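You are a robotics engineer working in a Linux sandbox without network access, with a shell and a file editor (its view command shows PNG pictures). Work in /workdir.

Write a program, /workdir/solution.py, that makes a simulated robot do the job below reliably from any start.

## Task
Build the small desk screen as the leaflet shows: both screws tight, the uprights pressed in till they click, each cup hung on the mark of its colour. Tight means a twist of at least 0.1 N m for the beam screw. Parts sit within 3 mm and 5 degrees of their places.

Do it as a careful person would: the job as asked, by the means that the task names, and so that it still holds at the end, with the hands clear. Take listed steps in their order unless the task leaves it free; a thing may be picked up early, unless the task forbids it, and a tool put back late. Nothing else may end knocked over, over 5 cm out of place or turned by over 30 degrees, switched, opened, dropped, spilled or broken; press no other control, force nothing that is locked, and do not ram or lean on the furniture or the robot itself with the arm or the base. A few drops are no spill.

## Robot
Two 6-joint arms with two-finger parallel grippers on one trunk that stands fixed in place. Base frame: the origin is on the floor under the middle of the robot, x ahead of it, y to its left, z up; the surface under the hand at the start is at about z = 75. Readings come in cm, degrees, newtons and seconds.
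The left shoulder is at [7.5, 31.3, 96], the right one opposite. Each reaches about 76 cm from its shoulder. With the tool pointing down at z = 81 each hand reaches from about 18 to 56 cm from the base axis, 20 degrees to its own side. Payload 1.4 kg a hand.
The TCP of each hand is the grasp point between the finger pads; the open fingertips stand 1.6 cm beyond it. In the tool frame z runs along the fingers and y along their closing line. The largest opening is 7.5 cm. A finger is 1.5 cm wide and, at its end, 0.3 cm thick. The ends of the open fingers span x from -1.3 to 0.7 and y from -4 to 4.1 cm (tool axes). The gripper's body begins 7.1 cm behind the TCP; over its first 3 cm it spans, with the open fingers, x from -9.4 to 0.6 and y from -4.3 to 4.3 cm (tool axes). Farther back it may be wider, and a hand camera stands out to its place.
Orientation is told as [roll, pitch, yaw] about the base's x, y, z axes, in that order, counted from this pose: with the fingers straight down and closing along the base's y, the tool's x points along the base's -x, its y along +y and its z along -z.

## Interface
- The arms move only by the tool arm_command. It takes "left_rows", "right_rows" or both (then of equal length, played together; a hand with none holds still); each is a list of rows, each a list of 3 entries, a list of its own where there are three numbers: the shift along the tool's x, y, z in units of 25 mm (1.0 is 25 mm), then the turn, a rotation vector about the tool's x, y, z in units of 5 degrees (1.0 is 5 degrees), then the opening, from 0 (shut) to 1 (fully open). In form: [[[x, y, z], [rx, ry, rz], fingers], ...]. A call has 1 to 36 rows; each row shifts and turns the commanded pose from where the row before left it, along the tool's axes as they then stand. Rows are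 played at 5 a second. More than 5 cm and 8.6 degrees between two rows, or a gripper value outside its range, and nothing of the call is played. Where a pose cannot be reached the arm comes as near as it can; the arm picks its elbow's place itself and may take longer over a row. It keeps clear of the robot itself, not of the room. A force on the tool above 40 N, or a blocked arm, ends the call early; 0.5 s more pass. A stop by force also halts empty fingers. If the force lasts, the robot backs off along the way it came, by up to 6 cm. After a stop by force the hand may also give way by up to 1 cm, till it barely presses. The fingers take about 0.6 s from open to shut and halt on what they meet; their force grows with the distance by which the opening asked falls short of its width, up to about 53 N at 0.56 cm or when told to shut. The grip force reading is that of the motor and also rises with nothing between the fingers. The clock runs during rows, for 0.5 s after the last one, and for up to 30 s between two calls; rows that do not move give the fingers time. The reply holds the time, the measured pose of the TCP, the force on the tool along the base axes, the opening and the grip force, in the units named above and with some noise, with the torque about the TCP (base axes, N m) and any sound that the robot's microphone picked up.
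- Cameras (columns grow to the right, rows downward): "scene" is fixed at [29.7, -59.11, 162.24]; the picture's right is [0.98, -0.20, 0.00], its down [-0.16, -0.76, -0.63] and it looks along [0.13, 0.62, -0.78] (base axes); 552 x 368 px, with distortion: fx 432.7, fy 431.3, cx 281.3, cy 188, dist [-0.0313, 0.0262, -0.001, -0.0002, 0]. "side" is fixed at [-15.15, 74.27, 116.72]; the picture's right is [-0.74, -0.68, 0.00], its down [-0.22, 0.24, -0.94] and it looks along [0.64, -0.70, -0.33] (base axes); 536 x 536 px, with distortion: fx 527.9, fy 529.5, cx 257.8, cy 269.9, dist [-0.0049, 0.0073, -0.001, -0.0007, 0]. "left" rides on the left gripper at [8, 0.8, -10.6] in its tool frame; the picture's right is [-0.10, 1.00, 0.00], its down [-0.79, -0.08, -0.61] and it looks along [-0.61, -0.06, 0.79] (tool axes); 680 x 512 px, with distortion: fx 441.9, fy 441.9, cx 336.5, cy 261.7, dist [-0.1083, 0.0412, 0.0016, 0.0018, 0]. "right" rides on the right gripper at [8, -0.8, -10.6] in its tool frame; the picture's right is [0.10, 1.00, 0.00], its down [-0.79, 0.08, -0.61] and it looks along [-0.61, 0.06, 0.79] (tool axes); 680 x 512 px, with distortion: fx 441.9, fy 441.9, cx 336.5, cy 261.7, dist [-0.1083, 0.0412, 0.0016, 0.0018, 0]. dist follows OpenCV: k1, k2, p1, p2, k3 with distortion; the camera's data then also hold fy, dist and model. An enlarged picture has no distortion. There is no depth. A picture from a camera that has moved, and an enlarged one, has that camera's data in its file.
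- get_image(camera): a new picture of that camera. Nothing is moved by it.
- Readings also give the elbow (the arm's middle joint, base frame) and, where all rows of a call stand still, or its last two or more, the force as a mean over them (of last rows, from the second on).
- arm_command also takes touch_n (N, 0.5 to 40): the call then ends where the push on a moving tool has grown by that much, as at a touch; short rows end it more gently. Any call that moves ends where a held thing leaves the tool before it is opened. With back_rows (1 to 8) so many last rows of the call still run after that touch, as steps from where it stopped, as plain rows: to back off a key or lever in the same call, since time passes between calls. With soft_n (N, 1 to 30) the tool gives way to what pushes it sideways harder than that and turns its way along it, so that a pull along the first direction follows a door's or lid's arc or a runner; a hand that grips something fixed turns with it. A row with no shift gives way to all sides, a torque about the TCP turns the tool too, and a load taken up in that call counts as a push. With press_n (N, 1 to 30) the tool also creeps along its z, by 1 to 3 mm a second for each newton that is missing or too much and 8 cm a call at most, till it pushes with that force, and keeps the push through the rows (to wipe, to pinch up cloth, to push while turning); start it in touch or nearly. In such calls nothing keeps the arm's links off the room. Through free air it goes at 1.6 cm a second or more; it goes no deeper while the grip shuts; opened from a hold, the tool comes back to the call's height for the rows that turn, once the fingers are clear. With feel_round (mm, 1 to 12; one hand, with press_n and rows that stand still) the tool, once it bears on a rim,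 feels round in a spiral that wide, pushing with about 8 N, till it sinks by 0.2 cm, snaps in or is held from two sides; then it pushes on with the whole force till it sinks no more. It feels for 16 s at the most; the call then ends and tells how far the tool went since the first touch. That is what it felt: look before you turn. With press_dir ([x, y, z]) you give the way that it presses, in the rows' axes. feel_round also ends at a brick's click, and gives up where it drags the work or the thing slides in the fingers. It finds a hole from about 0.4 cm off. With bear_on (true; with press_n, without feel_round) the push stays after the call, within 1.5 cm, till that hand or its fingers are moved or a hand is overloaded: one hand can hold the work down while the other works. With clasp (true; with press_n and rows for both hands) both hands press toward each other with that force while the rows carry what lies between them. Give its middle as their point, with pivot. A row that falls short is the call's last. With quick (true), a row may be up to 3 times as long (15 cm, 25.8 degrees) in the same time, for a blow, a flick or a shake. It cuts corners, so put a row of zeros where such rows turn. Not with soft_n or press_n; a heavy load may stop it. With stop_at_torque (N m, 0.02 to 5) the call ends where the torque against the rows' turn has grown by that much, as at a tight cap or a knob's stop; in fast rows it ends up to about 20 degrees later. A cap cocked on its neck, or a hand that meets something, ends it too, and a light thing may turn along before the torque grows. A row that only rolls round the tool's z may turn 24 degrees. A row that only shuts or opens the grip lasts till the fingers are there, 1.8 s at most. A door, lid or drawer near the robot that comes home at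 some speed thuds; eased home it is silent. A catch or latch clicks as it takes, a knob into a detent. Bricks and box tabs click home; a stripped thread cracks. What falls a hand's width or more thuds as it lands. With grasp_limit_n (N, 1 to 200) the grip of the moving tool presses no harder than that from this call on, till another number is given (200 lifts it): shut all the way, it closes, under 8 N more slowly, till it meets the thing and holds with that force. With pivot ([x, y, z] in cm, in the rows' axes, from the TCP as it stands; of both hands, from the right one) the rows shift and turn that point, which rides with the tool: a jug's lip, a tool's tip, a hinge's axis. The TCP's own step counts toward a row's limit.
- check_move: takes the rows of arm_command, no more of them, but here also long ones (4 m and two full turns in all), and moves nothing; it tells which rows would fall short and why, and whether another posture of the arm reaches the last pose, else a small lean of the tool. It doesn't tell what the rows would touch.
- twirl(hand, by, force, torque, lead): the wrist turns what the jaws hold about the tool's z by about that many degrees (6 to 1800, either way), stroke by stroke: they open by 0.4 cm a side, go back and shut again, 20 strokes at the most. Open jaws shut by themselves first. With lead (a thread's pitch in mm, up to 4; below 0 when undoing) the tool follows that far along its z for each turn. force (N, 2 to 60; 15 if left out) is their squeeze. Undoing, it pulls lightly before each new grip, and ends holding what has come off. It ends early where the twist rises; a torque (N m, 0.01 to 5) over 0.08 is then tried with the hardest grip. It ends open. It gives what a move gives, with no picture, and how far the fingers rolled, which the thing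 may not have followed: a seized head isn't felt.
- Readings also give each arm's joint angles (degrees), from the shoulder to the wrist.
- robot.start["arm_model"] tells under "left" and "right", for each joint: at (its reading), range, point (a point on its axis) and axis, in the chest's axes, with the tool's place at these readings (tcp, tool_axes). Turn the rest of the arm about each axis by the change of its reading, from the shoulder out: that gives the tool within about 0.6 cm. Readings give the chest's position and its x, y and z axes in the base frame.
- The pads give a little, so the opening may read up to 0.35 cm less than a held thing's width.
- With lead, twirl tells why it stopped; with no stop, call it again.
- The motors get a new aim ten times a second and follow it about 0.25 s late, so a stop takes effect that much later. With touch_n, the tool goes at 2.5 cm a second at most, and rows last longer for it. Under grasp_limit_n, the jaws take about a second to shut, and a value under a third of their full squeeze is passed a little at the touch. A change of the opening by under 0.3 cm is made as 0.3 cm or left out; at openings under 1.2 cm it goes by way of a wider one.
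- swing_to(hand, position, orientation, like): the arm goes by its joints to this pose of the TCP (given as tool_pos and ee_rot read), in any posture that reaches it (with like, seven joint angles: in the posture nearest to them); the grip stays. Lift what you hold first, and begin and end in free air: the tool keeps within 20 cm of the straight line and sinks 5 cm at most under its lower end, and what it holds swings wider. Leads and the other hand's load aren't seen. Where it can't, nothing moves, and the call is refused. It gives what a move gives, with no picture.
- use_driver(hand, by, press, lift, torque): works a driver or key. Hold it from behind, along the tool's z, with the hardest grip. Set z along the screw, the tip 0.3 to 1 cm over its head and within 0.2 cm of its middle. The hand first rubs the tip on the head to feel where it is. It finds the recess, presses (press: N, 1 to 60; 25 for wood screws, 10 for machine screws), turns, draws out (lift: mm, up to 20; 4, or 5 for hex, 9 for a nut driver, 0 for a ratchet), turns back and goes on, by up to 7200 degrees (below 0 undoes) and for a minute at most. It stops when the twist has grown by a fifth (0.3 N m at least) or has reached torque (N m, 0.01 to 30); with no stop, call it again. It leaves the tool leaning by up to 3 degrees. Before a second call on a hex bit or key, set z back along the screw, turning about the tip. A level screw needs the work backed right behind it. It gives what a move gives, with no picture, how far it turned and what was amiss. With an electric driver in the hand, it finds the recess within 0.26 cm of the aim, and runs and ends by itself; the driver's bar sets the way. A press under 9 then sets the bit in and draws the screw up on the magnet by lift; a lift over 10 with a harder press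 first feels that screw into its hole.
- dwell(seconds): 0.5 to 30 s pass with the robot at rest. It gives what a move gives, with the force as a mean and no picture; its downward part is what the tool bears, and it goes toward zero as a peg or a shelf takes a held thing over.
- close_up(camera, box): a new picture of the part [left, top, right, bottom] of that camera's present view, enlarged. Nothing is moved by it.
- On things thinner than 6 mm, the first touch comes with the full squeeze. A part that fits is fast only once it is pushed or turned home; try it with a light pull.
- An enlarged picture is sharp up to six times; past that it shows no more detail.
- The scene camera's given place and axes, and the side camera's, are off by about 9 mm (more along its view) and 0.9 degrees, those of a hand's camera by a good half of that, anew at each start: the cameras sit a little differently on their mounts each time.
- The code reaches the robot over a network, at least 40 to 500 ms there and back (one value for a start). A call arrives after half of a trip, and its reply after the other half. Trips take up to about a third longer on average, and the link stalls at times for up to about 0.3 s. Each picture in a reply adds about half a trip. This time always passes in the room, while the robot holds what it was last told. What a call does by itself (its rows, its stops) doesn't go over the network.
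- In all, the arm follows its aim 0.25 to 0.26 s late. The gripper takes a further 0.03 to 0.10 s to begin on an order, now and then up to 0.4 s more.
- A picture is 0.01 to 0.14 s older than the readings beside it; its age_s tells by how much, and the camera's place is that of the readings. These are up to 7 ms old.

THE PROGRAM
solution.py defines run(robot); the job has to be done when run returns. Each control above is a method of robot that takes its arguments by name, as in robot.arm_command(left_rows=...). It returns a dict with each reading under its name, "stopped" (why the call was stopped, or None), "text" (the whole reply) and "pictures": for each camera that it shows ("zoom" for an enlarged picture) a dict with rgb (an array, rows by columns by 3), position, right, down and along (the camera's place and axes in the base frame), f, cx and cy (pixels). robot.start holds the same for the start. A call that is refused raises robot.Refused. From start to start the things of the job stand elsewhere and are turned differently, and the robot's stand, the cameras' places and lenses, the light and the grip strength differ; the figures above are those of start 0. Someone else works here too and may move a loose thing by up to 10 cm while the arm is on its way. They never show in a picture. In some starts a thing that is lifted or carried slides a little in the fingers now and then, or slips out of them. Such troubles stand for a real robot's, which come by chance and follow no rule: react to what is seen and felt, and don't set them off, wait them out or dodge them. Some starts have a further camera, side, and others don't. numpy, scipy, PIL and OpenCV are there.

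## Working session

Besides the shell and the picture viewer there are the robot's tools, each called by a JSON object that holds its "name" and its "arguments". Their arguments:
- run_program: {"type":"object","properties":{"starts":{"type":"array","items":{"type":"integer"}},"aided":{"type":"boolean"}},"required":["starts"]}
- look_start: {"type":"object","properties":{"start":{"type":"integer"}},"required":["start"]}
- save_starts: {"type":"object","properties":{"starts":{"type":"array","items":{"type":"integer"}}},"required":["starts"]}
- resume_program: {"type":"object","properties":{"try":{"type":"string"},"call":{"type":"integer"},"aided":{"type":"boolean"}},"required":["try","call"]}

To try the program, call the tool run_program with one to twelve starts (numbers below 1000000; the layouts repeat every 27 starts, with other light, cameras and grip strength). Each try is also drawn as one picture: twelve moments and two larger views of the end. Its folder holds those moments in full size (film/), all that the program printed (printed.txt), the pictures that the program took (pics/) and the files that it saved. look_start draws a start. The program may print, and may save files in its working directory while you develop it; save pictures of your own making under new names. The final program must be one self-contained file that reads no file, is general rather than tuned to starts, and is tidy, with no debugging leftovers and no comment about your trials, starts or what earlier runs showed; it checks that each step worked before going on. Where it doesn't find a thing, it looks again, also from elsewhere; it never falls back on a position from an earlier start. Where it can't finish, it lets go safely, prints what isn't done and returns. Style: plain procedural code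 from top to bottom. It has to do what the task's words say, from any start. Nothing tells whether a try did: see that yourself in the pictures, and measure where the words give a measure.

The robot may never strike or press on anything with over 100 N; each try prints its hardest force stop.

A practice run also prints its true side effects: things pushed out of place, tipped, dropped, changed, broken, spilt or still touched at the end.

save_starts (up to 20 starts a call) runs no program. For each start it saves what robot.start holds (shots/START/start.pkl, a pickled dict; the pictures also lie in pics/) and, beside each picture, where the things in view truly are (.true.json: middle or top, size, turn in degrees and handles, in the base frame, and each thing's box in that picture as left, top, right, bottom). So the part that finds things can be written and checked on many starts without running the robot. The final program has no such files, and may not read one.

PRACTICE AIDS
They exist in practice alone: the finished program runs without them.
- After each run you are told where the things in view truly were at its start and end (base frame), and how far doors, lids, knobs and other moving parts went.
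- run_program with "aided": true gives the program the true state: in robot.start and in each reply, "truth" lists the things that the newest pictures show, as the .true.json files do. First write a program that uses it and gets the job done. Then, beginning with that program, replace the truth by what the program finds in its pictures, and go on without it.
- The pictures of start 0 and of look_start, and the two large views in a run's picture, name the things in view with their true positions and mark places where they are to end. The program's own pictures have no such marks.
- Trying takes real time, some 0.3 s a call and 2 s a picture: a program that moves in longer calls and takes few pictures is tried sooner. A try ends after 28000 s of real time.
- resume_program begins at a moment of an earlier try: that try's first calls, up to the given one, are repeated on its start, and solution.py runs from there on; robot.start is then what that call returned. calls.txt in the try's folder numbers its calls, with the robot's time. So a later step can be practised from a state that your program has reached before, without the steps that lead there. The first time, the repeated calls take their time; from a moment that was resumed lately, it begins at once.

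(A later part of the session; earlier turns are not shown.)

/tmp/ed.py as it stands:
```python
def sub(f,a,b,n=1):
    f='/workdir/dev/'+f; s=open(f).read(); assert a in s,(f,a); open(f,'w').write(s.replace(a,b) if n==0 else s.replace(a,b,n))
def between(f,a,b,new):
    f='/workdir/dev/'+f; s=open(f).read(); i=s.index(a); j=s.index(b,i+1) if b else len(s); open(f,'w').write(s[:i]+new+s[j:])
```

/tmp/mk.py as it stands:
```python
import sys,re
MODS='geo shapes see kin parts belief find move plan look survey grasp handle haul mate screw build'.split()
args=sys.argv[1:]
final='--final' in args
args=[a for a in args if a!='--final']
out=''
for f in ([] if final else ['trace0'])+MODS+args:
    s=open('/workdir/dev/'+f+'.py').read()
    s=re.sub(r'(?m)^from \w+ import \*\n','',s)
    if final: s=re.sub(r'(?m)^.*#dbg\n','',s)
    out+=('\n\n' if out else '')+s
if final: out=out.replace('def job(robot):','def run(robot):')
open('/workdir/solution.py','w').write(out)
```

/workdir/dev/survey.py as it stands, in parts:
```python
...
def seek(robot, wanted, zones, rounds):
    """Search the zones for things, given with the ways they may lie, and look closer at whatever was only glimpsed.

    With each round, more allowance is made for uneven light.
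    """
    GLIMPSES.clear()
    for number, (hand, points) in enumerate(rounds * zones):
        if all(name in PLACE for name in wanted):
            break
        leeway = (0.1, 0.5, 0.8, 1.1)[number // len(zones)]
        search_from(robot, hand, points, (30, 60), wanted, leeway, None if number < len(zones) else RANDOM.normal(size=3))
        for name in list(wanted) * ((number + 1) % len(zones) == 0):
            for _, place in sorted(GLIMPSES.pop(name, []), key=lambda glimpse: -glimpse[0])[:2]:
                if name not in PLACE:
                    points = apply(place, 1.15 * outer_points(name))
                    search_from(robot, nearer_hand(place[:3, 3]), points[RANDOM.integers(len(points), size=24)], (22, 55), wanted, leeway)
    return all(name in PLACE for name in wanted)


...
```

```bash
cd /workdir/dev && python3 - <<'E'
import ed
ed.sub('survey.py','key=lambda glimpse: -glimpse[0])[:2]:','key=lambda glimpse: -glimpse[0])[:3]:')
E
diff look.py ../dev_bak046/look.py; python3 mk.py --final && python3 -m py_compile ../solution.py && cp ../solution.py ../final_054.py && rm -rf ../dev_bak054 && mkdir ../dev_bak054 && cp *.py ../dev_bak054/; cat x1.py; python3 mk.py devrun x1 && python3 -m py_compile ../solution.py
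```

```text
def body(robot):
    job(robot); final_truth(robot)
def run(robot): harness(robot,body)
```

{"name": "run_program", "arguments": {"starts": [25,91,1030,1013,1006,1001,1045,1026,1050,1025,1035,1054], "aided": true}}

```text
start 25: the program ran to its end; ended at 2977 s after 1748 calls; force stops 0; side effects: none; picture: runs/054_start25/film.png
truly, at the start (base frame, cm): screen foot middle [61.5, 7.0, 77.4], turned -90.0 degrees; round spacer middle [69.9, 31.0, 76.5], turned 149.0 degrees; round spacer middle [66.7, 39.8, 76.5], turned 175.0 degrees; short beam middle [41.7, -20.2, 76.2], turned -94.0 degrees; felt slat middle [36.7, 28.0, 77.8], turned -93.0 degrees; felt slat middle [40.5, 27.8, 77.8], turned -93.0 degrees; felt slat middle [32.9, 28.2, 77.8], turned -93.0 degrees; top rail middle [30.9, -10.1, 75.7], turned -97.0 degrees; pen cup middle [51.3, -10.2, 79.4], turned -101.0 degrees; clip cup middle [50.6, -25.2, 77.7], turned -93.0 degrees; note cup middle [50.1, -35.4, 78.4], turned -80.0 degrees; beam screw middle [49.6, 32.6, 77.2], turned -171.0 degrees; grooved upright middle [51.0, 42.4, 84.5], turned -81.0 degrees; beam screw middle [50.2, 28.6, 77.2], turned -171.0 degrees; grooved upright middle [52.0, 36.5, 84.5], turned -81.0 degrees; slat rest middle [36.7, 28.0, 76.0], turned -93.0 degrees
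truly, at the end (base frame, cm): screen foot middle [39.8, 1.5, 77.4], turned -138.0 degrees; round spacer middle [47.3, 8.1, 77.3], turned 55.0 degrees; round spacer middle [32.4, -5.1, 77.3], turned -8.0 degrees; short beam middle [39.8, 1.6, 80.0], turned 42.0 degrees; felt slat middle [39.8, 1.6, 84.1], turned -138.0 degrees; felt slat middle [39.8, 1.5, 88.5], turned 42.0 degrees; felt slat middle [39.7, 1.5, 92.9], turned -138.0 degrees; top rail middle [39.7, 1.5, 96.1], turned -138.0 degrees; pen cup middle [46.4, 9.9, 92.7], turned -138.0 degrees; clip cup middle [38.5, 2.9, 94.5], turned -138.0 degrees; note cup middle [30.9, -4.2, 93.7], turned -138.0 degrees; beam screw middle [32.4, -5.1, 80.4], turned 73.0 degrees; grooved upright middle [26.9, -9.9, 88.0], turned 43.0 degrees; beam screw middle [47.3, 8.2, 80.4], turned 51.0 degrees; grooved upright middle [52.6, 13.0, 87.9], turned -138.0 degrees; slat rest middle [36.7, 28.0, 76.0], turned -93.0 degrees
The desk screen is built.

start 91: the program ran to its end; ended at 3295 s after 1814 calls; force stops 0; side effects: none; picture: runs/054_start91/film.png
truly, at the start (base frame, cm): screen foot middle [61.5, 12.0, 77.4], turned -90.0 degrees; round spacer middle [70.0, 36.5, 76.5], turned -168.0 degrees; round spacer middle [59.8, 42.7, 76.5], turned -166.0 degrees; short beam middle [42.2, -10.3, 76.2], turned -84.0 degrees; felt slat middle [28.7, 28.5, 77.8], turned -91.0 degrees; felt slat middle [32.5, 28.4, 77.8], turned -91.0 degrees; felt slat middle [24.9, 28.6, 77.8], turned -91.0 degrees; top rail middle [29.6, -9.2, 75.7], turned -98.0 degrees; pen cup middle [51.4, -7.8, 79.4], turned -93.0 degrees; clip cup middle [51.9, -15.7, 77.7], turned -92.0 degrees; note cup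 middle [51.4, -25.3, 78.4], turned -98.0 degrees; grooved upright middle [52.2, 42.0, 84.5], turned -93.0 degrees; beam screw middle [48.4, 28.7, 77.2], turned 177.0 degrees; grooved upright middle [51.8, 36.0, 84.5], turned -93.0 degrees; slat rest middle [28.7, 28.5, 76.0], turned -91.0 degrees; fittings block middle [50.3, 35.8, 76.1], turned -93.0 degrees
truly, at the end (base frame, cm): screen foot middle [38.3, 3.4, 77.4], turned -137.0 degrees; round spacer middle [45.6, 10.2, 77.3], turned 92.0 degrees; round spacer middle [30.9, -3.5, 77.3], turned 110.0 degrees; short beam middle [38.2, 3.4, 80.0], turned 43.0 degrees; felt slat middle [38.2, 3.3, 84.1], turned -137.0 degrees; felt slat middle [38.2, 3.3, 88.5], turned -137.0 degrees; felt slat middle [38.2, 3.3, 92.9], turned -137.0 degrees; top rail middle [38.3, 3.4, 96.1], turned -137.0 degrees; pen cup middle [44.8, 12.0, 92.7], turned -137.0 degrees; clip cup middle [37.0, 4.7, 94.5], turned -137.0 degrees; note cup middle [29.6, -2.6, 93.7], turned -137.0 degrees; grooved upright middle [25.6, -8.4, 87.9], turned 44.0 degrees; grooved upright middle [50.7, 15.1, 87.9], turned -137.0 degrees; slat rest middle [28.7, 28.5, 76.0], turned -91.0 degrees; fittings block middle [50.2, 35.9, 76.1], turned -93.0 degrees
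The desk screen is built.

start 1030: the program ran to its end; ended at 2979 s after 1767 calls; force stops 1, the hardest at 40 N; side effects: none; picture: runs/054_start1030/film.png
truly, at the start (base frame, cm): screen foot middle [61.5, 7.0, 77.4], turned -90.0 degrees; round spacer middle [71.1, 33.2, 76.5], turned -178.0 degrees; round spacer middle [60.2, 36.7, 76.5], turned 161.0 degrees; short beam middle [41.7, -14.0, 76.2], turned -93.0 degrees; felt slat middle [34.3, 28.8, 77.8], turned -85.0 degrees; felt slat middle [38.1, 29.1, 77.8], turned -85.0 degrees; felt slat middle [30.5, 28.5, 77.8], turned -85.0 degrees; top rail middle [27.7, -11.8, 75.7], turned -90.0 degrees; pen cup middle [50.4, -11.6, 79.4], turned -80.0 degrees; clip cup middle [50.3, -20.8, 77.7], turned -109.0 degrees; note cup middle [50.4, -35.5, 78.4], turned -93.0 degrees; beam screw middle [48.5, 30.3, 77.2], turned 176.0 degrees; grooved upright middle [52.1, 39.5, 84.5], turned -94.0 degrees; beam screw middle [48.2, 26.3, 77.2], turned 176.0 degrees; grooved upright middle [51.7, 33.6, 84.5], turned -94.0 degrees; slat rest middle [34.3, 28.8, 76.0], turned -85.0 degrees
truly, at the end (base frame, cm): screen foot middle [40.4, 3.1, 77.4], turned -138.0 degrees; round spacer middle [47.8, 9.8, 77.3], turned 164.0 degrees; round spacer middle [32.9, -3.6, 77.3], turned -32.0 degrees; short beam middle [40.3, 3.0, 80.0], turned 42.0 degrees; felt slat middle [40.4, 3.1, 84.1], turned -138.0 degrees; felt slat middle [40.3, 3.0, 88.5], turned -138.0 degrees; felt slat middle [40.3, 2.9, 92.9], turned -138.0 degrees; top rail middle [40.4, 3.1, 96.1], turned -138.0 degrees; pen cup middle [47.0, 11.5, 92.7], turned -138.0 degrees; clip cup middle [39.2, 4.4, 94.5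], turned -138.0 degrees; note cup middle [31.6, -2.7, 93.7], turned -138.0 degrees; beam screw middle [33.0, -3.6, 80.4], turned 80.0 degrees; grooved upright middle [27.5, -8.4, 88.0], turned 42.0 degrees; beam screw middle [47.9, 9.7, 80.4], turned 66.0 degrees; grooved upright middle [53.1, 14.5, 87.9], turned -138.0 degrees; slat rest middle [34.2, 28.8, 76.0], turned -85.0 degrees
The desk screen is built.

start 1013: the program ran to its end; ended at 3093 s after 1739 calls; force stops 0; side effects: none; picture: runs/054_start1013/film.png
truly, at the start (base frame, cm): screen foot middle [61.9, 8.7, 77.4], turned -91.0 degrees; round spacer middle [73.2, 26.6, 76.5], turned 160.0 degrees; round spacer middle [61.0, 40.1, 76.5], turned -153.0 degrees; short beam middle [41.8, -16.1, 76.2], turned -87.0 degrees; felt slat middle [32.5, 28.3, 77.8], turned -85.0 degrees; felt slat middle [36.2, 28.7, 77.8], turned -85.0 degrees; felt slat middle [28.7, 28.0, 77.8], turned -85.0 degrees; top rail middle [29.5, -11.3, 75.7], turned -89.0 degrees; pen cup middle [52.7, -13.6, 79.4], turned -87.0 degrees; clip cup middle [53.9, -22.1, 77.7], turned -106.0 degrees; note cup middle [57.2, -37.0, 78.4], turned -114.0 degrees; beam screw middle [49.5, 31.2, 77.2], turned -179.0 degrees; grooved upright middle [52.4, 40.7, 84.5], turned -89.0 degrees; beam screw middle [49.6, 27.2, 77.2], turned -179.0 degrees; grooved upright middle [52.5, 34.7, 84.5], turned -89.0 degrees; slat rest middle [32.5, 28.3, 76.0], turned -85.0 degrees
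truly, at the end (base frame, cm): screen foot middle [39.4, 2.4, 77.4], turned -138.0 degrees; round spacer middle [46.8, 9.0, 77.3], turned 63.0 degrees; round spacer middle [32.0, -4.3, 77.3], turned 2.0 degrees; short beam middle [39.4, 2.4, 80.0], turned 43.0 degrees; felt slat middle [39.5, 2.4, 84.1], turned -137.0 degrees; felt slat middle [39.3, 2.3, 88.5], turned -137.0 degrees; felt slat middle [39.3, 2.3, 92.9], turned -137.0 degrees; top rail middle [39.4, 2.5, 96.1], turned -137.0 degrees; pen cup middle [46.0, 10.9, 92.7], turned -137.0 degrees; clip cup middle [38.2, 3.8, 94.5], turned -137.0 degrees; note cup middle [30.6, -3.5, 93.7], turned -137.0 degrees; beam screw middle [32.0, -4.4, 80.4], turned 54.0 degrees; grooved upright middle [26.7, -9.2, 87.9], turned 43.0 degrees; beam screw middle [46.8, 9.1, 80.4], turned 64.0 degrees; grooved upright middle [52.0, 14.0, 87.9], turned -138.0 degrees; slat rest middle [32.5, 28.3, 76.0], turned -85.0 degrees
The desk screen is built.

start 1006: the program ran to its end; ended at 2976 s after 1754 calls; force stops 0; side effects: none; picture: runs/054_start1006/film.png
truly, at the start (base frame, cm): screen foot middle [61.5, 7.0, 77.4], turned -90.0 degrees; round spacer middle [73.5, 24.2, 76.5], turned 179.0 degrees; round spacer middle [72.2, 41.3, 76.5], turned -168.0 degrees; short beam middle [43.4, -13.0, 76.2], turned -88.0 degrees; felt slat middle [37.9, 30.7, 77.8], turned -92.0 degrees; felt slat middle [41.7, 30.5, 77.8], turned -92.0 degrees; felt slat middle [34.1, 30.8, 77.8], turned -92.0 degrees; top rail middle [28.7, -10.3, 75.7], turned -109.0 degrees; pen cup middle [51.3, -13.9, 79.4], turned -88.0 degrees; clip cup middle [51.2, -20.9, 77.7], turned -92.0 degrees;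 note cup middle [52.8, -32.0, 78.4], turned -116.0 degrees; beam screw middle [48.8, 31.4, 77.2], turned -175.0 degrees; grooved upright middle [51.0, 41.2, 84.5], turned -85.0 degrees; beam screw middle [49.2, 27.4, 77.2], turned -175.0 degrees; grooved upright middle [51.5, 35.2, 84.5], turned -85.0 degrees; slat rest middle [37.9, 30.7, 76.0], turned -92.0 degrees
truly, at the end (base frame, cm): screen foot middle [39.4, 2.3, 77.4], turned -134.0 degrees; round spacer middle [32.4, -4.8, 77.3], turned 88.0 degrees; round spacer middle [46.4, 9.4, 77.3], turned 159.0 degrees; short beam middle [39.4, 2.3, 80.0], turned 46.0 degrees; felt slat middle [39.4, 2.2, 84.1], turned -134.0 degrees; felt slat middle [39.4, 2.2, 88.5], turned -134.0 degrees; felt slat middle [39.4, 2.2, 92.9], turned -134.0 degrees; top rail middle [39.5, 2.4, 96.1], turned -135.0 degrees; pen cup middle [45.5, 11.1, 92.7], turned -135.0 degrees; clip cup middle [38.2, 3.6, 94.5], turned -135.0 degrees; note cup middle [31.0, -4.0, 93.7], turned -135.0 degrees; grooved upright middle [27.3, -10.0, 87.9], turned 46.0 degrees; grooved upright middle [51.4, 14.6, 87.9], turned -135.0 degrees; slat rest middle [37.8, 30.7, 76.0], turned -92.0 degrees; fittings block middle [50.0, 34.8, 76.1], turned -85.0 degrees; cross screwdriver middle [62.4, -24.3, 76.5], turned -103.0 degrees
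The desk screen is built.

start 1001: the program ran to its end; ended at 3770 s after 1882 calls; force stops 0; side effects: none; picture: runs/054_start1001/film.png
truly, at the start (base frame, cm): screen foot middle [61.5, 7.0, 77.4], turned -90.0 degrees; round spacer middle [72.6, 29.5, 76.5], turned -151.0 degrees; round spacer middle [59.9, 32.9, 76.5], turned 162.0 degrees; short beam middle [40.9, -20.2, 76.2], turned -86.0 degrees; felt slat middle [34.2, 32.0, 77.8], turned -83.0 degrees; felt slat middle [37.9, 32.5, 77.8], turned -83.0 degrees; felt slat middle [30.4, 31.6, 77.8], turned -83.0 degrees; top rail middle [32.9, -6.9, 75.7], turned -94.0 degrees; pen cup middle [50.9, -9.2, 79.4], turned -81.0 degrees; clip cup middle [51.2, -18.2, 77.7], turned -94.0 degrees; note cup middle [51.1, -32.5, 78.4], turned -89.0 degrees; beam screw middle [49.5, 30.5, 77.2], turned 180.0 degrees; grooved upright middle [52.5, 40.0, 84.5], turned -90.0 degrees; beam screw middle [49.5, 26.5, 77.2], turned 180.0 degrees; grooved upright middle [52.5, 34.0, 84.5], turned -90.0 degrees; slat rest middle [34.2, 32.0, 76.0], turned -83.0 degrees
truly, at the end (base frame, cm): screen foot middle [39.9, 1.9, 77.4], turned -136.0 degrees; round spacer middle [32.7, -5.0, 77.3], turned 149.0 degrees; round spacer middle [47.0, 8.9, 77.3], turned 2.0 degrees; short beam middle [39.8, 1.9, 80.0], turned -136.0 degrees; felt slat middle [39.8, 2.0, 84.1], turned 44.0 degrees; felt slat middle [39.8, 1.9, 88.5], turned -136.0 degrees; felt slat middle [39.8, 1.8, 92.9], turned -136.0 degrees; top rail middle [39.8, 2.0, 96.1], turned -136.0 degrees; pen cup middle [46.1, 10.6, 92.7], turned -136.0 degrees; clip cup middle [38.6, 3.3, 94.5], turned -136.0 degrees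; note cup middle [31.3, -4.2, 93.7], turned -136.0 degrees; beam screw middle [32.7, -5.0, 80.4], turned 66.0 degrees; grooved upright middle [27.5, -10.1, 87.9], turned 45.0 degrees; beam screw middle [47.0, 8.9, 80.4], turned 72.0 degrees; grooved upright middle [52.1, 13.9, 87.9], turned -137.0 degrees; slat rest middle [34.0, 32.0, 76.0], turned -83.0 degrees
The desk screen is built.

start 1045: the program ran to its end; ended at 3300 s after 1787 calls; force stops 0; side effects: none; picture: runs/054_start1045/film.png
truly, at the start (base frame, cm): screen foot middle [61.9, 6.3, 77.4], turned -89.0 degrees; round spacer middle [65.4, 29.1, 76.5], turned 168.0 degrees; round spacer middle [72.6, 40.0, 76.5], turned 164.0 degrees; short beam middle [43.4, -9.4, 76.2], turned -89.0 degrees; felt slat middle [32.5, 26.2, 77.8], turned -89.0 degrees; felt slat middle [36.3, 26.3, 77.8], turned -89.0 degrees; felt slat middle [28.7, 26.1, 77.8], turned -89.0 degrees; top rail middle [32.8, -13.0, 75.7], turned -105.0 degrees; pen cup middle [50.7, -10.7, 79.4], turned -89.0 degrees; clip cup middle [51.5, -21.4, 77.7], turned -105.0 degrees; note cup middle [53.5, -30.9, 78.4], turned -108.0 degrees; beam screw middle [50.4, 31.2, 77.2], turned -172.0 degrees; grooved upright middle [52.1, 41.0, 84.5], turned -82.0 degrees; beam screw middle [51.0, 27.2, 77.2], turned -172.0 degrees; grooved upright middle [52.9, 35.1, 84.5], turned -82.0 degrees; slat rest middle [32.5, 26.2, 76.0], turned -89.0 degrees
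truly, at the end (base frame, cm): screen foot middle [40.3, 2.0, 77.4], turned -132.0 degrees; round spacer middle [47.0, 9.4, 77.3], turned 39.0 degrees; round spacer middle [33.5, -5.4, 77.3], turned 98.0 degrees; short beam middle [40.3, 2.0, 80.0], turned 48.0 degrees; felt slat middle [40.4, 2.1, 84.1], turned -132.0 degrees; felt slat middle [40.3, 1.9, 88.5], turned -132.0 degrees; felt slat middle [40.3, 1.9, 92.9], turned 48.0 degrees; top rail middle [40.3, 2.1, 96.1], turned -132.0 degrees; pen cup middle [46.0, 11.0, 92.7], turned -132.0 degrees; clip cup middle [38.9, 3.2, 94.5], turned -132.0 degrees; note cup middle [32.1, -4.5, 93.7], turned -132.0 degrees; beam screw middle [33.6, -5.4, 80.4], turned 76.0 degrees; grooved upright middle [28.7, -10.7, 88.0], turned 49.0 degrees; beam screw middle [47.0, 9.4, 80.4], turned 50.0 degrees; grooved upright middle [51.9, 14.7, 87.9], turned -133.0 degrees; slat rest middle [32.5, 26.2, 76.0], turned -88.0 degrees
The desk screen is built.

start 1026: the program ran to its end; ended at 3214 s after 1767 calls; force stops 0; side effects: none; picture: runs/054_start1026/film.png
truly, at the start (base frame, cm): screen foot middle [61.5, 7.0, 77.4], turned -90.0 degrees; round spacer middle [72.6, 31.4, 76.5], turned -164.0 degrees; round spacer middle [63.0, 36.3, 76.5], turned -167.0 degrees; short beam middle [42.4, -13.1, 76.2], turned -84.0 degrees; felt slat middle [34.7, 29.9, 77.8], turned -92.0 degrees; felt slat middle [38.5, 29.8, 77.8], turned -92.0 degrees; felt slat middle [30.9, 30.0, 77.8], turned -92.0 degrees; top rail middle [33.5, -12.7, 75.7], turned -92.0 degrees; pen cup middle [53.1, -14.9, 79.4], turned -84.0 degrees; clip cup middle [52.9, -22.2, 77.7], turned -92.0 degrees;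 note cup middle [52.6, -33.1, 78.4], turned -83.0 degrees; beam screw middle [49.5, 32.5, 77.2], turned 172.0 degrees; grooved upright middle [53.9, 41.5, 84.5], turned -98.0 degrees; beam screw middle [49.0, 28.5, 77.2], turned 172.0 degrees; grooved upright middle [53.0, 35.5, 84.5], turned -98.0 degrees; slat rest middle [34.7, 29.9, 76.0], turned -92.0 degrees
truly, at the end (base frame, cm): screen foot middle [38.7, 3.2, 77.4], turned -138.0 degrees; round spacer middle [46.2, 9.7, 77.3], turned 117.0 degrees; round spacer middle [31.3, -3.5, 77.3], turned 52.0 degrees; short beam middle [38.7, 3.2, 80.0], turned 42.0 degrees; felt slat middle [38.7, 3.2, 84.1], turned -138.0 degrees; felt slat middle [38.7, 3.1, 88.5], turned -138.0 degrees; felt slat middle [38.6, 3.1, 92.9], turned -138.0 degrees; top rail middle [38.8, 3.2, 96.1], turned -138.0 degrees; pen cup middle [45.4, 11.6, 92.7], turned -138.0 degrees; clip cup middle [37.7, 4.7, 94.5], turned -138.0 degrees; note cup middle [29.9, -2.6, 93.7], turned -138.0 degrees; beam screw middle [31.3, -3.5, 80.4], turned 75.0 degrees; grooved upright middle [25.8, -8.3, 88.0], turned 42.0 degrees; beam screw middle [46.2, 9.8, 80.4], turned 55.0 degrees; grooved upright middle [51.5, 14.6, 87.9], turned -138.0 degrees; slat rest middle [34.7, 29.9, 76.0], turned -91.0 degrees
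The desk screen is built.

start 1050: the program ran to its end; ended at 3713 s after 1755 calls; force stops 0; side effects: none; picture: runs/054_start1050/film.png
truly, at the start (base frame, cm): screen foot middle [61.5, 7.0, 77.4], turned -90.0 degrees; round spacer middle [69.9, 34.0, 76.5], turned 159.0 degrees; round spacer middle [60.9, 38.7, 76.5], turned -173.0 degrees; short beam middle [42.4, -8.5, 76.2], turned -93.0 degrees; felt slat middle [37.2, 30.3, 77.8], turned -91.0 degrees; felt slat middle [41.0, 30.3, 77.8], turned -91.0 degrees; felt slat middle [33.4, 30.4, 77.8], turned -91.0 degrees; top rail middle [27.5, -6.6, 75.7], turned -78.0 degrees; pen cup middle [50.5, -13.4, 79.4], turned -84.0 degrees; clip cup middle [51.8, -22.4, 77.7], turned -88.0 degrees; note cup middle [53.5, -32.1, 78.4], turned -101.0 degrees; grooved upright middle [50.8, 42.2, 84.5], turned -86.0 degrees; grooved upright middle [51.2, 36.2, 84.5], turned -86.0 degrees; slat rest middle [37.2, 30.3, 76.0], turned -91.0 degrees; fittings block middle [49.7, 35.9, 76.1], turned -86.0 degrees; cross screwdriver middle [62.7, -27.5, 76.5], turned -103.0 degrees
truly, at the end (base frame, cm): screen foot middle [40.1, 2.6, 77.4], turned -139.0 degrees; round spacer middle [47.7, 9.2, 77.3], turned 48.0 degrees; round spacer middle [32.5, -3.9, 77.3], turned 80.0 degrees; short beam middle [40.0, 2.6, 80.0], turned -139.0 degrees; felt slat middle [40.1, 2.7, 84.1], turned -139.0 degrees; felt slat middle [40.0, 2.5, 88.5], turned -139.0 degrees; felt slat middle [40.0, 2.6, 92.9], turned -139.0 degrees; top rail middle [40.1, 2.7, 96.1], turned -139.0 degrees; pen cup middle [46.8, 11.0, 92.7], turned -139.0 degrees; clip cup middle [39.0, 4.1, 94.5], turned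 -139.0 degrees; note cup middle [31.2, -3.0, 93.7], turned -139.0 degrees; grooved upright middle [27.0, -8.7, 88.0], turned 41.0 degrees; grooved upright middle [53.0, 13.9, 87.9], turned -139.0 degrees; slat rest middle [37.1, 30.4, 76.0], turned -91.0 degrees; fittings block middle [49.7, 35.9, 76.1], turned -86.0 degrees; cross screwdriver middle [62.7, -27.5, 76.5], turned -103.0 degrees
The desk screen is built.

start 1025: the program ran to its end; ended at 3158 s after 1806 calls; force stops 0; side effects: none; picture: runs/054_start1025/film.png
truly, at the start (base frame, cm): screen foot middle [61.5, 7.0, 77.4], turned -90.0 degrees; round spacer middle [75.2, 18.8, 76.5], turned -152.0 degrees; round spacer middle [73.0, 37.2, 76.5], turned -160.0 degrees; short beam middle [40.8, -11.5, 76.2], turned -90.0 degrees; felt slat middle [36.4, 26.8, 77.8], turned -79.0 degrees; felt slat middle [40.1, 27.5, 77.8], turned -79.0 degrees; felt slat middle [32.6, 26.0, 77.8], turned -79.0 degrees; top rail middle [33.4, -20.0, 75.7], turned -92.0 degrees; pen cup middle [48.8, -10.9, 79.4], turned -94.0 degrees; clip cup middle [53.6, -24.9, 77.7], turned -123.0 degrees; note cup middle [53.4, -33.8, 78.4], turned -97.0 degrees; beam screw middle [49.9, 32.8, 77.2], turned 174.0 degrees; grooved upright middle [53.9, 41.9, 84.5], turned -96.0 degrees; beam screw middle [49.4, 28.8, 77.2], turned 174.0 degrees; grooved upright middle [53.2, 35.9, 84.5], turned -96.0 degrees; slat rest middle [36.4, 26.8, 76.0], turned -79.0 degrees
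truly, at the end (base frame, cm): screen foot middle [38.9, 2.3, 77.4], turned -139.0 degrees; round spacer middle [46.3, 8.9, 77.3], turned -85.0 degrees; round spacer middle [31.4, -4.3, 77.3], turned 92.0 degrees; short beam middle [38.8, 2.3, 80.0], turned -139.0 degrees; felt slat middle [38.9, 2.3, 84.1], turned -139.0 degrees; felt slat middle [38.8, 2.2, 88.5], turned 41.0 degrees; felt slat middle [38.8, 2.2, 92.9], turned -139.0 degrees; top rail middle [39.0, 2.3, 96.1], turned -139.0 degrees; pen cup middle [45.6, 10.6, 92.7], turned -139.0 degrees; clip cup middle [37.8, 3.7, 94.5], turned -139.0 degrees; note cup middle [30.0, -3.4, 93.7], turned -139.0 degrees; grooved upright middle [25.9, -9.1, 87.9], turned 41.0 degrees; grooved upright middle [51.8, 13.6, 87.9], turned -138.0 degrees; slat rest middle [36.0, 27.1, 76.0], turned -81.0 degrees; fittings block middle [51.6, 35.8, 76.1], turned -96.0 degrees
The desk screen is built.

start 1035: the program ran to its end; ended at 3530 s after 1747 calls; force stops 0; side effects: none; picture: runs/054_start1035/film.png
truly, at the start (base frame, cm): screen foot middle [62.0, 8.5, 77.4], turned -90.0 degrees; round spacer middle [63.3, 30.6, 76.5], turned -169.0 degrees; round spacer middle [51.4, 44.0, 76.5], turned 169.0 degrees; short beam middle [41.6, -20.5, 76.2], turned -87.0 degrees; felt slat middle [31.8, 26.7, 77.8], turned -111.0 degrees; felt slat middle [35.4, 25.4, 77.8], turned -111.0 degrees; felt slat middle [28.3, 28.1, 77.8], turned -111.0 degrees; top rail middle [33.2, -20.3, 75.7], turned -86.0 degrees; pen cup middle [51.7, -8.7, 79.4], turned -99.0 degrees; clip cup middle [52.2, -17.8, 77.7], turned -103.0 degrees; note cup middle [50.7, -35.5, 78.4], turned -93.0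 degrees; beam screw middle [49.2, 26.7, 77.2], turned -180.0 degrees; grooved upright middle [52.1, 36.3, 84.5], turned -90.0 degrees; beam screw middle [49.2, 22.7, 77.2], turned -180.0 degrees; grooved upright middle [52.2, 30.3, 84.5], turned -90.0 degrees; slat rest middle [31.8, 26.7, 76.0], turned -111.0 degrees
truly, at the end (base frame, cm): screen foot middle [40.3, 2.7, 77.4], turned -138.0 degrees; round spacer middle [47.7, 9.4, 77.3], turned 160.0 degrees; round spacer middle [32.9, -4.0, 77.3], turned 92.0 degrees; short beam middle [40.3, 2.8, 80.0], turned 42.0 degrees; felt slat middle [40.4, 2.8, 84.1], turned -138.0 degrees; felt slat middle [40.3, 2.8, 88.5], turned -138.0 degrees; felt slat middle [40.2, 2.7, 92.9], turned 42.0 degrees; top rail middle [40.3, 2.9, 96.1], turned -138.0 degrees; pen cup middle [46.9, 11.2, 92.7], turned -138.0 degrees; clip cup middle [39.1, 4.3, 94.5], turned -138.0 degrees; note cup middle [31.4, -2.9, 93.7], turned -138.0 degrees; beam screw middle [32.8, -3.9, 80.4], turned 70.0 degrees; grooved upright middle [27.4, -8.6, 87.9], turned 43.0 degrees; beam screw middle [47.7, 9.4, 80.4], turned 55.0 degrees; grooved upright middle [53.1, 14.3, 88.0], turned -138.0 degrees; slat rest middle [31.9, 26.7, 76.0], turned -111.0 degrees
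The desk screen is built.

start 1054: the program ran to its end; ended at 3424 s after 1799 calls; force stops 0; side effects: none; picture: runs/054_start1054/film.png
truly, at the start (base frame, cm): screen foot middle [61.5, 7.0, 77.4], turned -90.0 degrees; round spacer middle [72.4, 26.9, 76.5], turned -145.0 degrees; round spacer middle [61.0, 28.6, 76.5], turned -175.0 degrees; short beam middle [40.6, -14.1, 76.2], turned -87.0 degrees; felt slat middle [33.6, 26.3, 77.8], turned -98.0 degrees; felt slat middle [37.4, 25.8, 77.8], turned -98.0 degrees; felt slat middle [29.8, 26.8, 77.8], turned -98.0 degrees; top rail middle [30.8, -11.2, 75.7], turned -103.0 degrees; pen cup middle [49.2, -10.2, 79.4], turned -74.0 degrees; clip cup middle [49.7, -20.4, 77.7], turned -70.0 degrees; note cup middle [53.5, -29.9, 78.4], turned -74.0 degrees; beam screw middle [48.8, 26.0, 77.2], turned 179.0 degrees; grooved upright middle [51.9, 35.5, 84.5], turned -91.0 degrees; beam screw middle [48.8, 22.0, 77.2], turned 179.0 degrees; grooved upright middle [51.8, 29.5, 84.5], turned -91.0 degrees; slat rest middle [33.6, 26.3, 76.0], turned -98.0 degrees
truly, at the end (base frame, cm): screen foot middle [39.4, 1.7, 77.4], turned -139.0 degrees; round spacer middle [47.0, 8.2, 77.3], turned 131.0 degrees; round spacer middle [31.9, -4.8, 77.3], turned 179.0 degrees; short beam middle [39.4, 1.7, 80.0], turned -139.0 degrees; felt slat middle [39.5, 1.8, 84.1], turned -139.0 degrees; felt slat middle [39.4, 1.6, 88.5], turned -139.0 degrees; felt slat middle [39.4, 1.6, 92.9], turned 41.0 degrees; top rail middle [39.5, 1.7, 96.1], turned -139.0 degrees; pen cup middle [46.2, 10.0, 92.7], turned -139.0 degrees; clip cup middle [38.4, 3.2, 94.5], turned -139.0 degrees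; note cup middle [30.5, -3.9, 93.7], turned -139.0 degrees; beam screw middle [31.9, -4.8, 80.4], turned 72.0 degrees; grooved upright middle [26.4, -9.5, 87.9], turned 41.0 degrees; beam screw middle [47.0, 8.2, 80.4], turned 91.0 degrees; grooved upright middle [52.4, 12.9, 88.0], turned -139.0 degrees; slat rest middle [33.6, 26.3, 76.0], turned -98.0 degrees
The desk screen is built.
```

```bash
cd /workdir; for d in runs/054_*; do echo "== $d"; grep -E "DROPPED|FIND AGAIN|^FOUND|BELIED|UNCONF|PUT .* False|Traceback|REFUSED|REPLY.*(force|stopped|crack|thud)" $d/trace.txt | cut -c1-150 | head -14; done; cat dev/screw.py
```

```text
== runs/054_start1001
PUT screw 1 False ((screw 1 [-0.88 0.40 0.10] 0.00 2))
== runs/054_start1006
== runs/054_start1013
REPLY 189 arm_command stopped in row 9 (right hand): the arm was blocked; the commanded pose is now the measured one
== runs/054_start1025
PUT beam False ((beam [-0.36 -0.06 0.01] 0.24 0))
== runs/054_start1026
== runs/054_start1030
REPLY 186 arm_command stopped in row 6 (right hand): the arm was blocked; the commanded pose is now the measured one
PUT spacer 1 False ((spacer 1 [-0.32 -0.86 -0.01] -0.00 0))
REPLY 598 arm_command stopped in row 22 (left hand): the force on the tool passed its limit at 40 N (the readings are from after the stop); the comman
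== runs/054_start1035
REPLY 541 arm_command stopped in row 12 (left hand): the held thing left the tool; the commanded pose is now the measured one
== runs/054_start1045
== runs/054_start1050
== runs/054_start1054
REPLY 235 arm_command stopped in row 8 (right hand): the arm was blocked; the commanded pose is now the measured one
REPLY 256 arm_command stopped in row 8 (right hand): the arm was blocked; the commanded pose is now the measured one
== runs/054_start25
REPLY 1415 arm_command stopped in row 7 (right hand): the held thing left the tool; the commanded pose is now the measured one
DROPPED rail 0.00 [43.73 -46.14 78.44] ({'name': 'screen foot', 'centre': [39.8, 1.5, 77.4], 'size': [34.0, 10.0, 4.8], 'yaw': -138.0, 'tilt': 0, 'foo
FIND AGAIN rail [43.73 -46.13 78.44]
FOUND rail True [43.31 -45.92 75.06] 1.46 ((foot [-0.13 0.30 0.03] -0.23 0) (pen [-0.22 0.21 0.02] -0.27 0) (spacer 1 [-0.20 0.35 0.03] 0.00 0) (beam 
PUT rail False ((rail [-0.28 0.20 0.06] -0.49 0))
== runs/054_start91
  UNCONFIRMED teal slat
REPLY 990 arm_command stopped in row 7 (left hand): the held thing left the tool; the commanded pose is now the measured one
from mate import *
# ---------------------------------------------------------------- turning a screw with the fingers
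# The tool leans so that its fingertips are right under the wrist, which can then roll it round the screw by itself.

TIGHT, WRIST_DRAG = 0.13, 0.05
LONG_STROKE, SHORT_STROKE = np.array([84, 28, -28, -84]), np.array([84, 66, 48, 30])
RUNNING_TWISTS = []
HEAD_GRASP = grasp_pose((0, 0, 0), 0, 11) @ shift(-0.25, 0, -1.65)


def wrist_stroke(hand, read, rolls):
    """Readings that follow on from read, with the wrist at each of the rolls and the fingertips in their place."""
    pivot, reads = inverse(HEAD_GRASP), []
    goal = (arm_frames(hand, read)[6] @ pivot)[:3, 3]
    for roll in rolls:
        read = np.r_[read[:5], roll]
        for _ in range(4):
            frames = arm_frames(hand, read)
            point = (frames[6] @ pivot)[:3, 3]
            read[3:5] += np.linalg.solve(joint_rates(frames, shift(*point))[:2, 3:5], (goal - point)[:2])
        reads.append(read)
    return np.array(reads)


def stroke_start(hand, name, height, roll):
    """The tool's pose at which a stroke begins, with the fingertips this high above the beam."""
    head = seat_of(name)[:3, 3] + (height + 0.22) * Z
    out = head - BASE[hand]
    middle = reading_for(hand, flat_pose(*head[:2], np.degrees(np.arctan2(out[1], out[0])), head[2]) @ HEAD_GRASP)[0]
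    return arm_frames(hand, wrist_stroke(hand, middle, [roll])[0])[6]


def roll_to(robot, hand, roll, push=0 * Z):
    read = ARM[hand]["read"]
    return track(robot, hand, wrist_stroke(hand, read, np.linspace(read[5], roll, 3 + int(abs(roll - read[5]) / 8))[1:]), push)


def loosen_beam(name):
    """Allow for the beam's having tilted and swung about this screw."""
    spread = carry_over(inverse(SEATS["beam"]) @ SEATS[name]) * [0.05, 0.05, 0.1, 0.5, 2.5, 3.5]
    COVER[SLOT["beam"], SLOT["beam"]] += spread @ spread.T


def beam_is_raised():
    return tip_misses("beam")[:, 2].max() > 0.4


def watch_head(robot, hand, name):
    """Look how far a screw still stands out of the beam, and whether the first one has jolted the beam."""
    loosen(name, [0, 0, 0.05, 0, 0, 0])
    if look(robot, hand, ["foot", "beam", name], small_spot(name))["beam"] < 0.7 and name == SCREWS[0]:
        loosen_beam(name)
        look(robot, hand, ["beam", "foot", name], small_spot(name))
        trace("BEAM DOUBT", seat_miss("beam"), tip_misses("beam"))  #dbg


def square_beam(robot, name, sweep):
    """Guide the beam from side to side between loose fingers, so that an end that rides on its stud drops over it."""
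    grasp = best_grasp("beam", seat_of("beam")[None], ROUGH)
    hand = grasp["hand"]
    if grasp["appeal"] > HOPELESS and reach_for(robot, "beam", grasp):
        for aside, spare in ((0, 1.5), (0, 0.3), (sweep, 0.3), (-sweep, 0.3), (0, 0.3), (0, 1.5)):
            set_grip(robot, hand, grasp["width"] + spare)
            glide(robot, hand, seat_of("beam") @ shift(0, aside, 0.5) @ grasp["tool"], 0.1)
        draw_back(robot, hand)
        after_contact(hand)
        loosen_flat("foot", sweep / 4, sweep)
        look(robot, hand, ["foot"])
        loosen_beam(name)
        look(robot, hand, ["beam", "foot"])
        trace("SQUARED", seat_miss("beam"), tip_misses("beam"))  #dbg
        go_home(robot, hand)


def pinch_head(robot, hand, name, roll):
    """Set the fingertips on the beam beside a screw's head, with the wrist at this roll, and shut them."""
    roll_to(robot, hand, roll)
    take_aim(robot, hand)
    watch_head(robot, hand, name)
    goal = stroke_start(hand, name, 0.08, roll)
    tip = inverse(goal) @ shift(*(goal @ inverse(HEAD_GRASP))[:3, 3])
    settle(robot, hand, goal @ tip, tip, [0.1, 0.1, 0.1, 3, 3, 10], 6)
    play(robot, hand, [rest_aim(hand, ARM[hand]["read"]) + SHOULDER * (FRICTION + 0.6)] * 2)
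    set_grip(robot, hand, 0)


def turn_head(robot, hand, name, rolls):
    """Pinch the head and turn it from the first of the rolls to the last; gives the twist that is felt at each of the others."""
    pinch_head(robot, hand, name, rolls[0])
    twists = []
    for roll in rolls[1:]:
        if 0.75 < ARM[hand]["width"] < 1.2 and not ARM[hand]["lost"]:
            reply = roll_to(robot, hand, roll, -3.5 * Z)
            lever = (where(hand) - seat_of(name))[:3, 3] / 100
            twists.append(reply[hand + "_ft_torque"][2] + np.cross(lever, reply[hand + "_ft_force"])[2])
    PLACE[name] = PLACE[name] @ shift(z=-np.clip((rolls[0] - ARM[hand]["read"][5]) / 3600, 0, max(seat_miss(name)[2], 0)))
    trace("STROKE", "h", seat_miss(name)[2], screws_truth(), "w", ARM[hand]["width"], np.array(twists), "head", apply(inverse(where(hand)), seat_of(name)[:3, 3]))  #dbg
    relax(robot, hand)
    set_grip(robot, hand, 2.6)
    take_aim(robot, hand)
    after_contact(hand)
    return np.array(twists)


def tighten(robot, hand, name):
    """Turn a screw down till its head is on the beam and, in three strokes, resists with more than the twist asked for.

    Where the fingers slip off the low head, they next take it from another side.
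    """
    for sweep in (0.5, 0.8, 1.1):
        if beam_is_raised():
            square_beam(robot, name, sweep)
    ARM[hand]["grip"] = 2.6
    if not travel_to(robot, hand, stroke_start(hand, name, 2.5, LONG_STROKE[0])):
        return False
    watch_head(robot, hand, name)
    glide(robot, hand, stroke_start(hand, name, 0.4, LONG_STROKE[0]), 0.4)
    near, firm, empty = False, 0, 0
    for _ in range(28):
        twists = turn_head(robot, hand, name, SHORT_STROKE - 28 * empty if near else LONG_STROKE)
        empty += not len(twists)
        if seat_miss(name)[2] > 0.2:
            RUNNING_TWISTS.extend(twists)
        elif len(twists) > 1:
            excess = twists.max() - np.median(RUNNING_TWISTS + [WRIST_DRAG])
            firm, near = firm + (excess > TIGHT), excess > 0.6 * TIGHT
        if firm == 3 or empty == 5 or beam_is_raised():
            break
    glide(robot, hand, shift(z=3) @ where(hand), 0.6)
    return firm > 0 and not beam_is_raised()
```

```bash
cd /workdir && F='follow|viewpoint|likely|SHOW|fingers|discover|travel|settle|pulse|track|  way|margin'; echo 1035; grep -vE "$F" runs/054_start1035/trace.txt | grep -B5 -A8 "REPLY 541" | cut -c1-210; echo; echo 91; grep -vE "$F" runs/054_start91/trace.txt | grep -B5 -A8 "REPLY 990" | cut -c1-210; echo; echo 1001; grep -vE "$F" runs/054_start1001/trace.txt | grep -B14 -A3 "PUT screw 1 False" | cut -c1-210
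```

```text
1035
  watch left screw 1 (0.93 0.98 0.95) [0.02 -0.05 0.69 0.00 0.07 0.45] sd [0.03 0.02 0.03 0.37 0.60 2.56]
  watch right screw 1 (0.96 0.97 0.95) [0.01 -0.05 0.70 -0.00 0.15 0.48] sd [0.03 0.02 0.02 0.37 0.58 2.56]
CENTRE [-0.02 0.00 0.07 0.22 0.20 0.23] [-0.04 0.02 -0.02 0.22 0.05 -0.24]
CHECKPOINT in_screw 1 call 509 t 1076.20 cpu 159.63
STROKE h 0.48 ((80.80 -56.00)) w 0.95 [0.06 0.09 0.11] head [0.16 0.03 1.65]
REPLY 541 arm_command stopped in row 12 (left hand): the held thing left the tool; the commanded pose is now the measured one
STOPPED left stopped in row 12 (left hand): the held thing left the tool; the commanded pose is now the measured one
STROKE h 0.44 ((80.80 128.00)) w 0.00 [0.03 0.09 -0.00] head [0.16 -0.32 2.46]
STROKE h 0.41 ((80.70 -38.00)) w 0.93 [0.09 0.06 0.09] head [-0.24 -0.04 1.80]
STROKE h 0.40 ((80.80 -25.00)) w 0.00 [] head [0.34 0.09 2.17]
STROKE h 0.32 ((80.70 174.00)) w 0.93 [0.07 0.07 0.07] head [-0.06 -0.20 1.68]
STROKE h 0.32 ((80.70 -179.00)) w 0.00 [] head [0.29 0.03 2.18]
STROKE h 0.29 ((80.70 13.00)) w 0.95 [0.03 0.10 0.05] head [-0.11 -0.03 1.73]
STROKE h 0.25 ((80.60 -157.00)) w 0.95 [0.04 0.10 0.08] head [-0.09 0.09 1.66]

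91
STROKE h 0.13 ((80.50 -132.00)) w 0.96 [0.02 0.05 0.09] head [0.17 0.06 1.68]
STROKE h 0.08 ((80.50 63.00)) w 0.89 [0.07 0.04 0.05] head [0.02 0.10 1.76]
STROKE h 0.02 ((80.40 -108.00)) w 0.89 [0.07 0.02 0.03] head [0.04 0.08 1.73]
STROKE h 0.00 ((80.40 81.00)) w 0.89 [0.07 0.13 0.24] head [0.10 0.03 1.70]
STROKE h 0.00 ((80.40 79.00)) w 0.89 [0.09 0.23 0.03] head [0.22 -0.06 1.78]
REPLY 990 arm_command stopped in row 7 (left hand): the held thing left the tool; the commanded pose is now the measured one
STOPPED left stopped in row 7 (left hand): the held thing left the tool; the commanded pose is now the measured one
STROKE h 0.00 ((80.40 79.00)) w 0.00 [-0.02 0.05] head [0.37 0.23 2.09]
STROKE h 0.00 ((80.40 62.00)) w 0.89 [0.04 0.20 0.15] head [0.13 -0.07 1.72]
PUT screw 2 True ((screw 2 [0.53 -0.58 0.02] -0.00 0))
CHECKPOINT done_screw 2 call 1009 t 1877.90 cpu 236.58
===== upright 1
  grasp left upright 1 appeal 2.68 6.58 8.00 at [0.00 0.00 7.00] lean 50.00 2.05 elbow (81.33 75.93)
  grasp right upright 1 appeal -1639.17 -800.38 8.00 at [0.00 0.00 7.00] lean 60.00 2.05 elbow (75.77 72.07)

1001
  in hand screw 1 [-0.04 -0.01 -0.04 3.25 0.25 0.01] 0.94
  watch left screw 1 (0.97 0.95 0.99) [-0.06 0.07 4.37 0.60 -0.38 0.43] sd [0.08 0.03 0.13 0.45 0.55 2.55]
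  watch right screw 1 (0.91 0.87 0.94) [-0.14 0.07 4.49 0.66 -0.32 0.43] sd [0.03 0.02 0.03 0.43 0.48 2.55]
  watch left screw 1 (0.97 0.96 0.98) [-0.01 -0.02 2.11 -0.17 -0.48 0.48] sd [0.03 0.02 0.05 0.36 0.40 2.55]
  watch right screw 1 (0.87 0.91 0.88) [-0.03 -0.02 2.13 -0.12 -0.39 0.48] sd [0.03 0.02 0.03 0.36 0.38 2.55]
  watch left screw 1 (0.96 0.95 0.98) [0.00 0.17 2.20 -0.05 0.38 -0.04] sd [0.03 0.02 0.04 0.32 0.34 2.55]
  SLIPPED right screw 1 0.71 0.64 0.98 [-0.12 -0.03 -0.07 -0.71 1.83 -0.11]
  watch right screw 1 (0.90 0.92 0.98) [-0.12 0.13 2.13 -0.74 2.22 -0.14] sd [0.35 0.18 0.30 1.39 1.35 2.75]
  watch left screw 1 (0.98 0.98 0.95) [0.12 0.12 2.53 0.42 -1.16 0.58] sd [0.08 0.02 0.12 0.56 0.63 2.75]
  watch right screw 1 (0.91 0.92 0.79) [0.05 0.13 2.63 0.50 -1.22 0.58] sd [0.03 0.02 0.03 0.54 0.55 2.75]
  watch left screw 1 (0.97 0.97 0.94) [0.09 0.25 2.24 -0.14 -0.28 0.42] sd [0.03 0.02 0.05 0.42 0.46 2.75]
  watch right screw 1 (0.90 0.90 0.98) [0.09 0.26 2.24 -0.13 -0.24 0.41] sd [0.02 0.02 0.03 0.41 0.43 2.75]
  watch left screw 1 (0.96 0.95 0.93) [-0.24 -0.03 2.16 -0.19 -1.11 1.82] sd [0.03 0.02 0.04 0.36 0.39 2.75]
  watch right screw 1 (0.86 0.87 0.96) [-0.26 -0.02 2.19 -0.17 -1.04 1.82] sd [0.02 0.02 0.03 0.34 0.36 2.75]
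PUT screw 1 False ((screw 1 [-0.88 0.40 0.10] 0.00 2))
  watch left screw 1 (0.95 0.93 0.85) [-0.07 -0.29 3.50 -0.92 -0.96 0.60] sd [0.07 0.02 0.10 0.38 0.72 2.76]
  watch right screw 1 (0.95 0.92 1.00) [-0.08 -0.30 3.55 -0.97 -1.29 0.62] sd [0.02 0.02 0.03 0.38 0.63 2.76]
  watch left screw 1 (0.97 0.97 0.96) [0.01 0.14 2.26 0.01 -0.62 0.24] sd [0.03 0.02 0.05 0.34 0.48 2.76]
```

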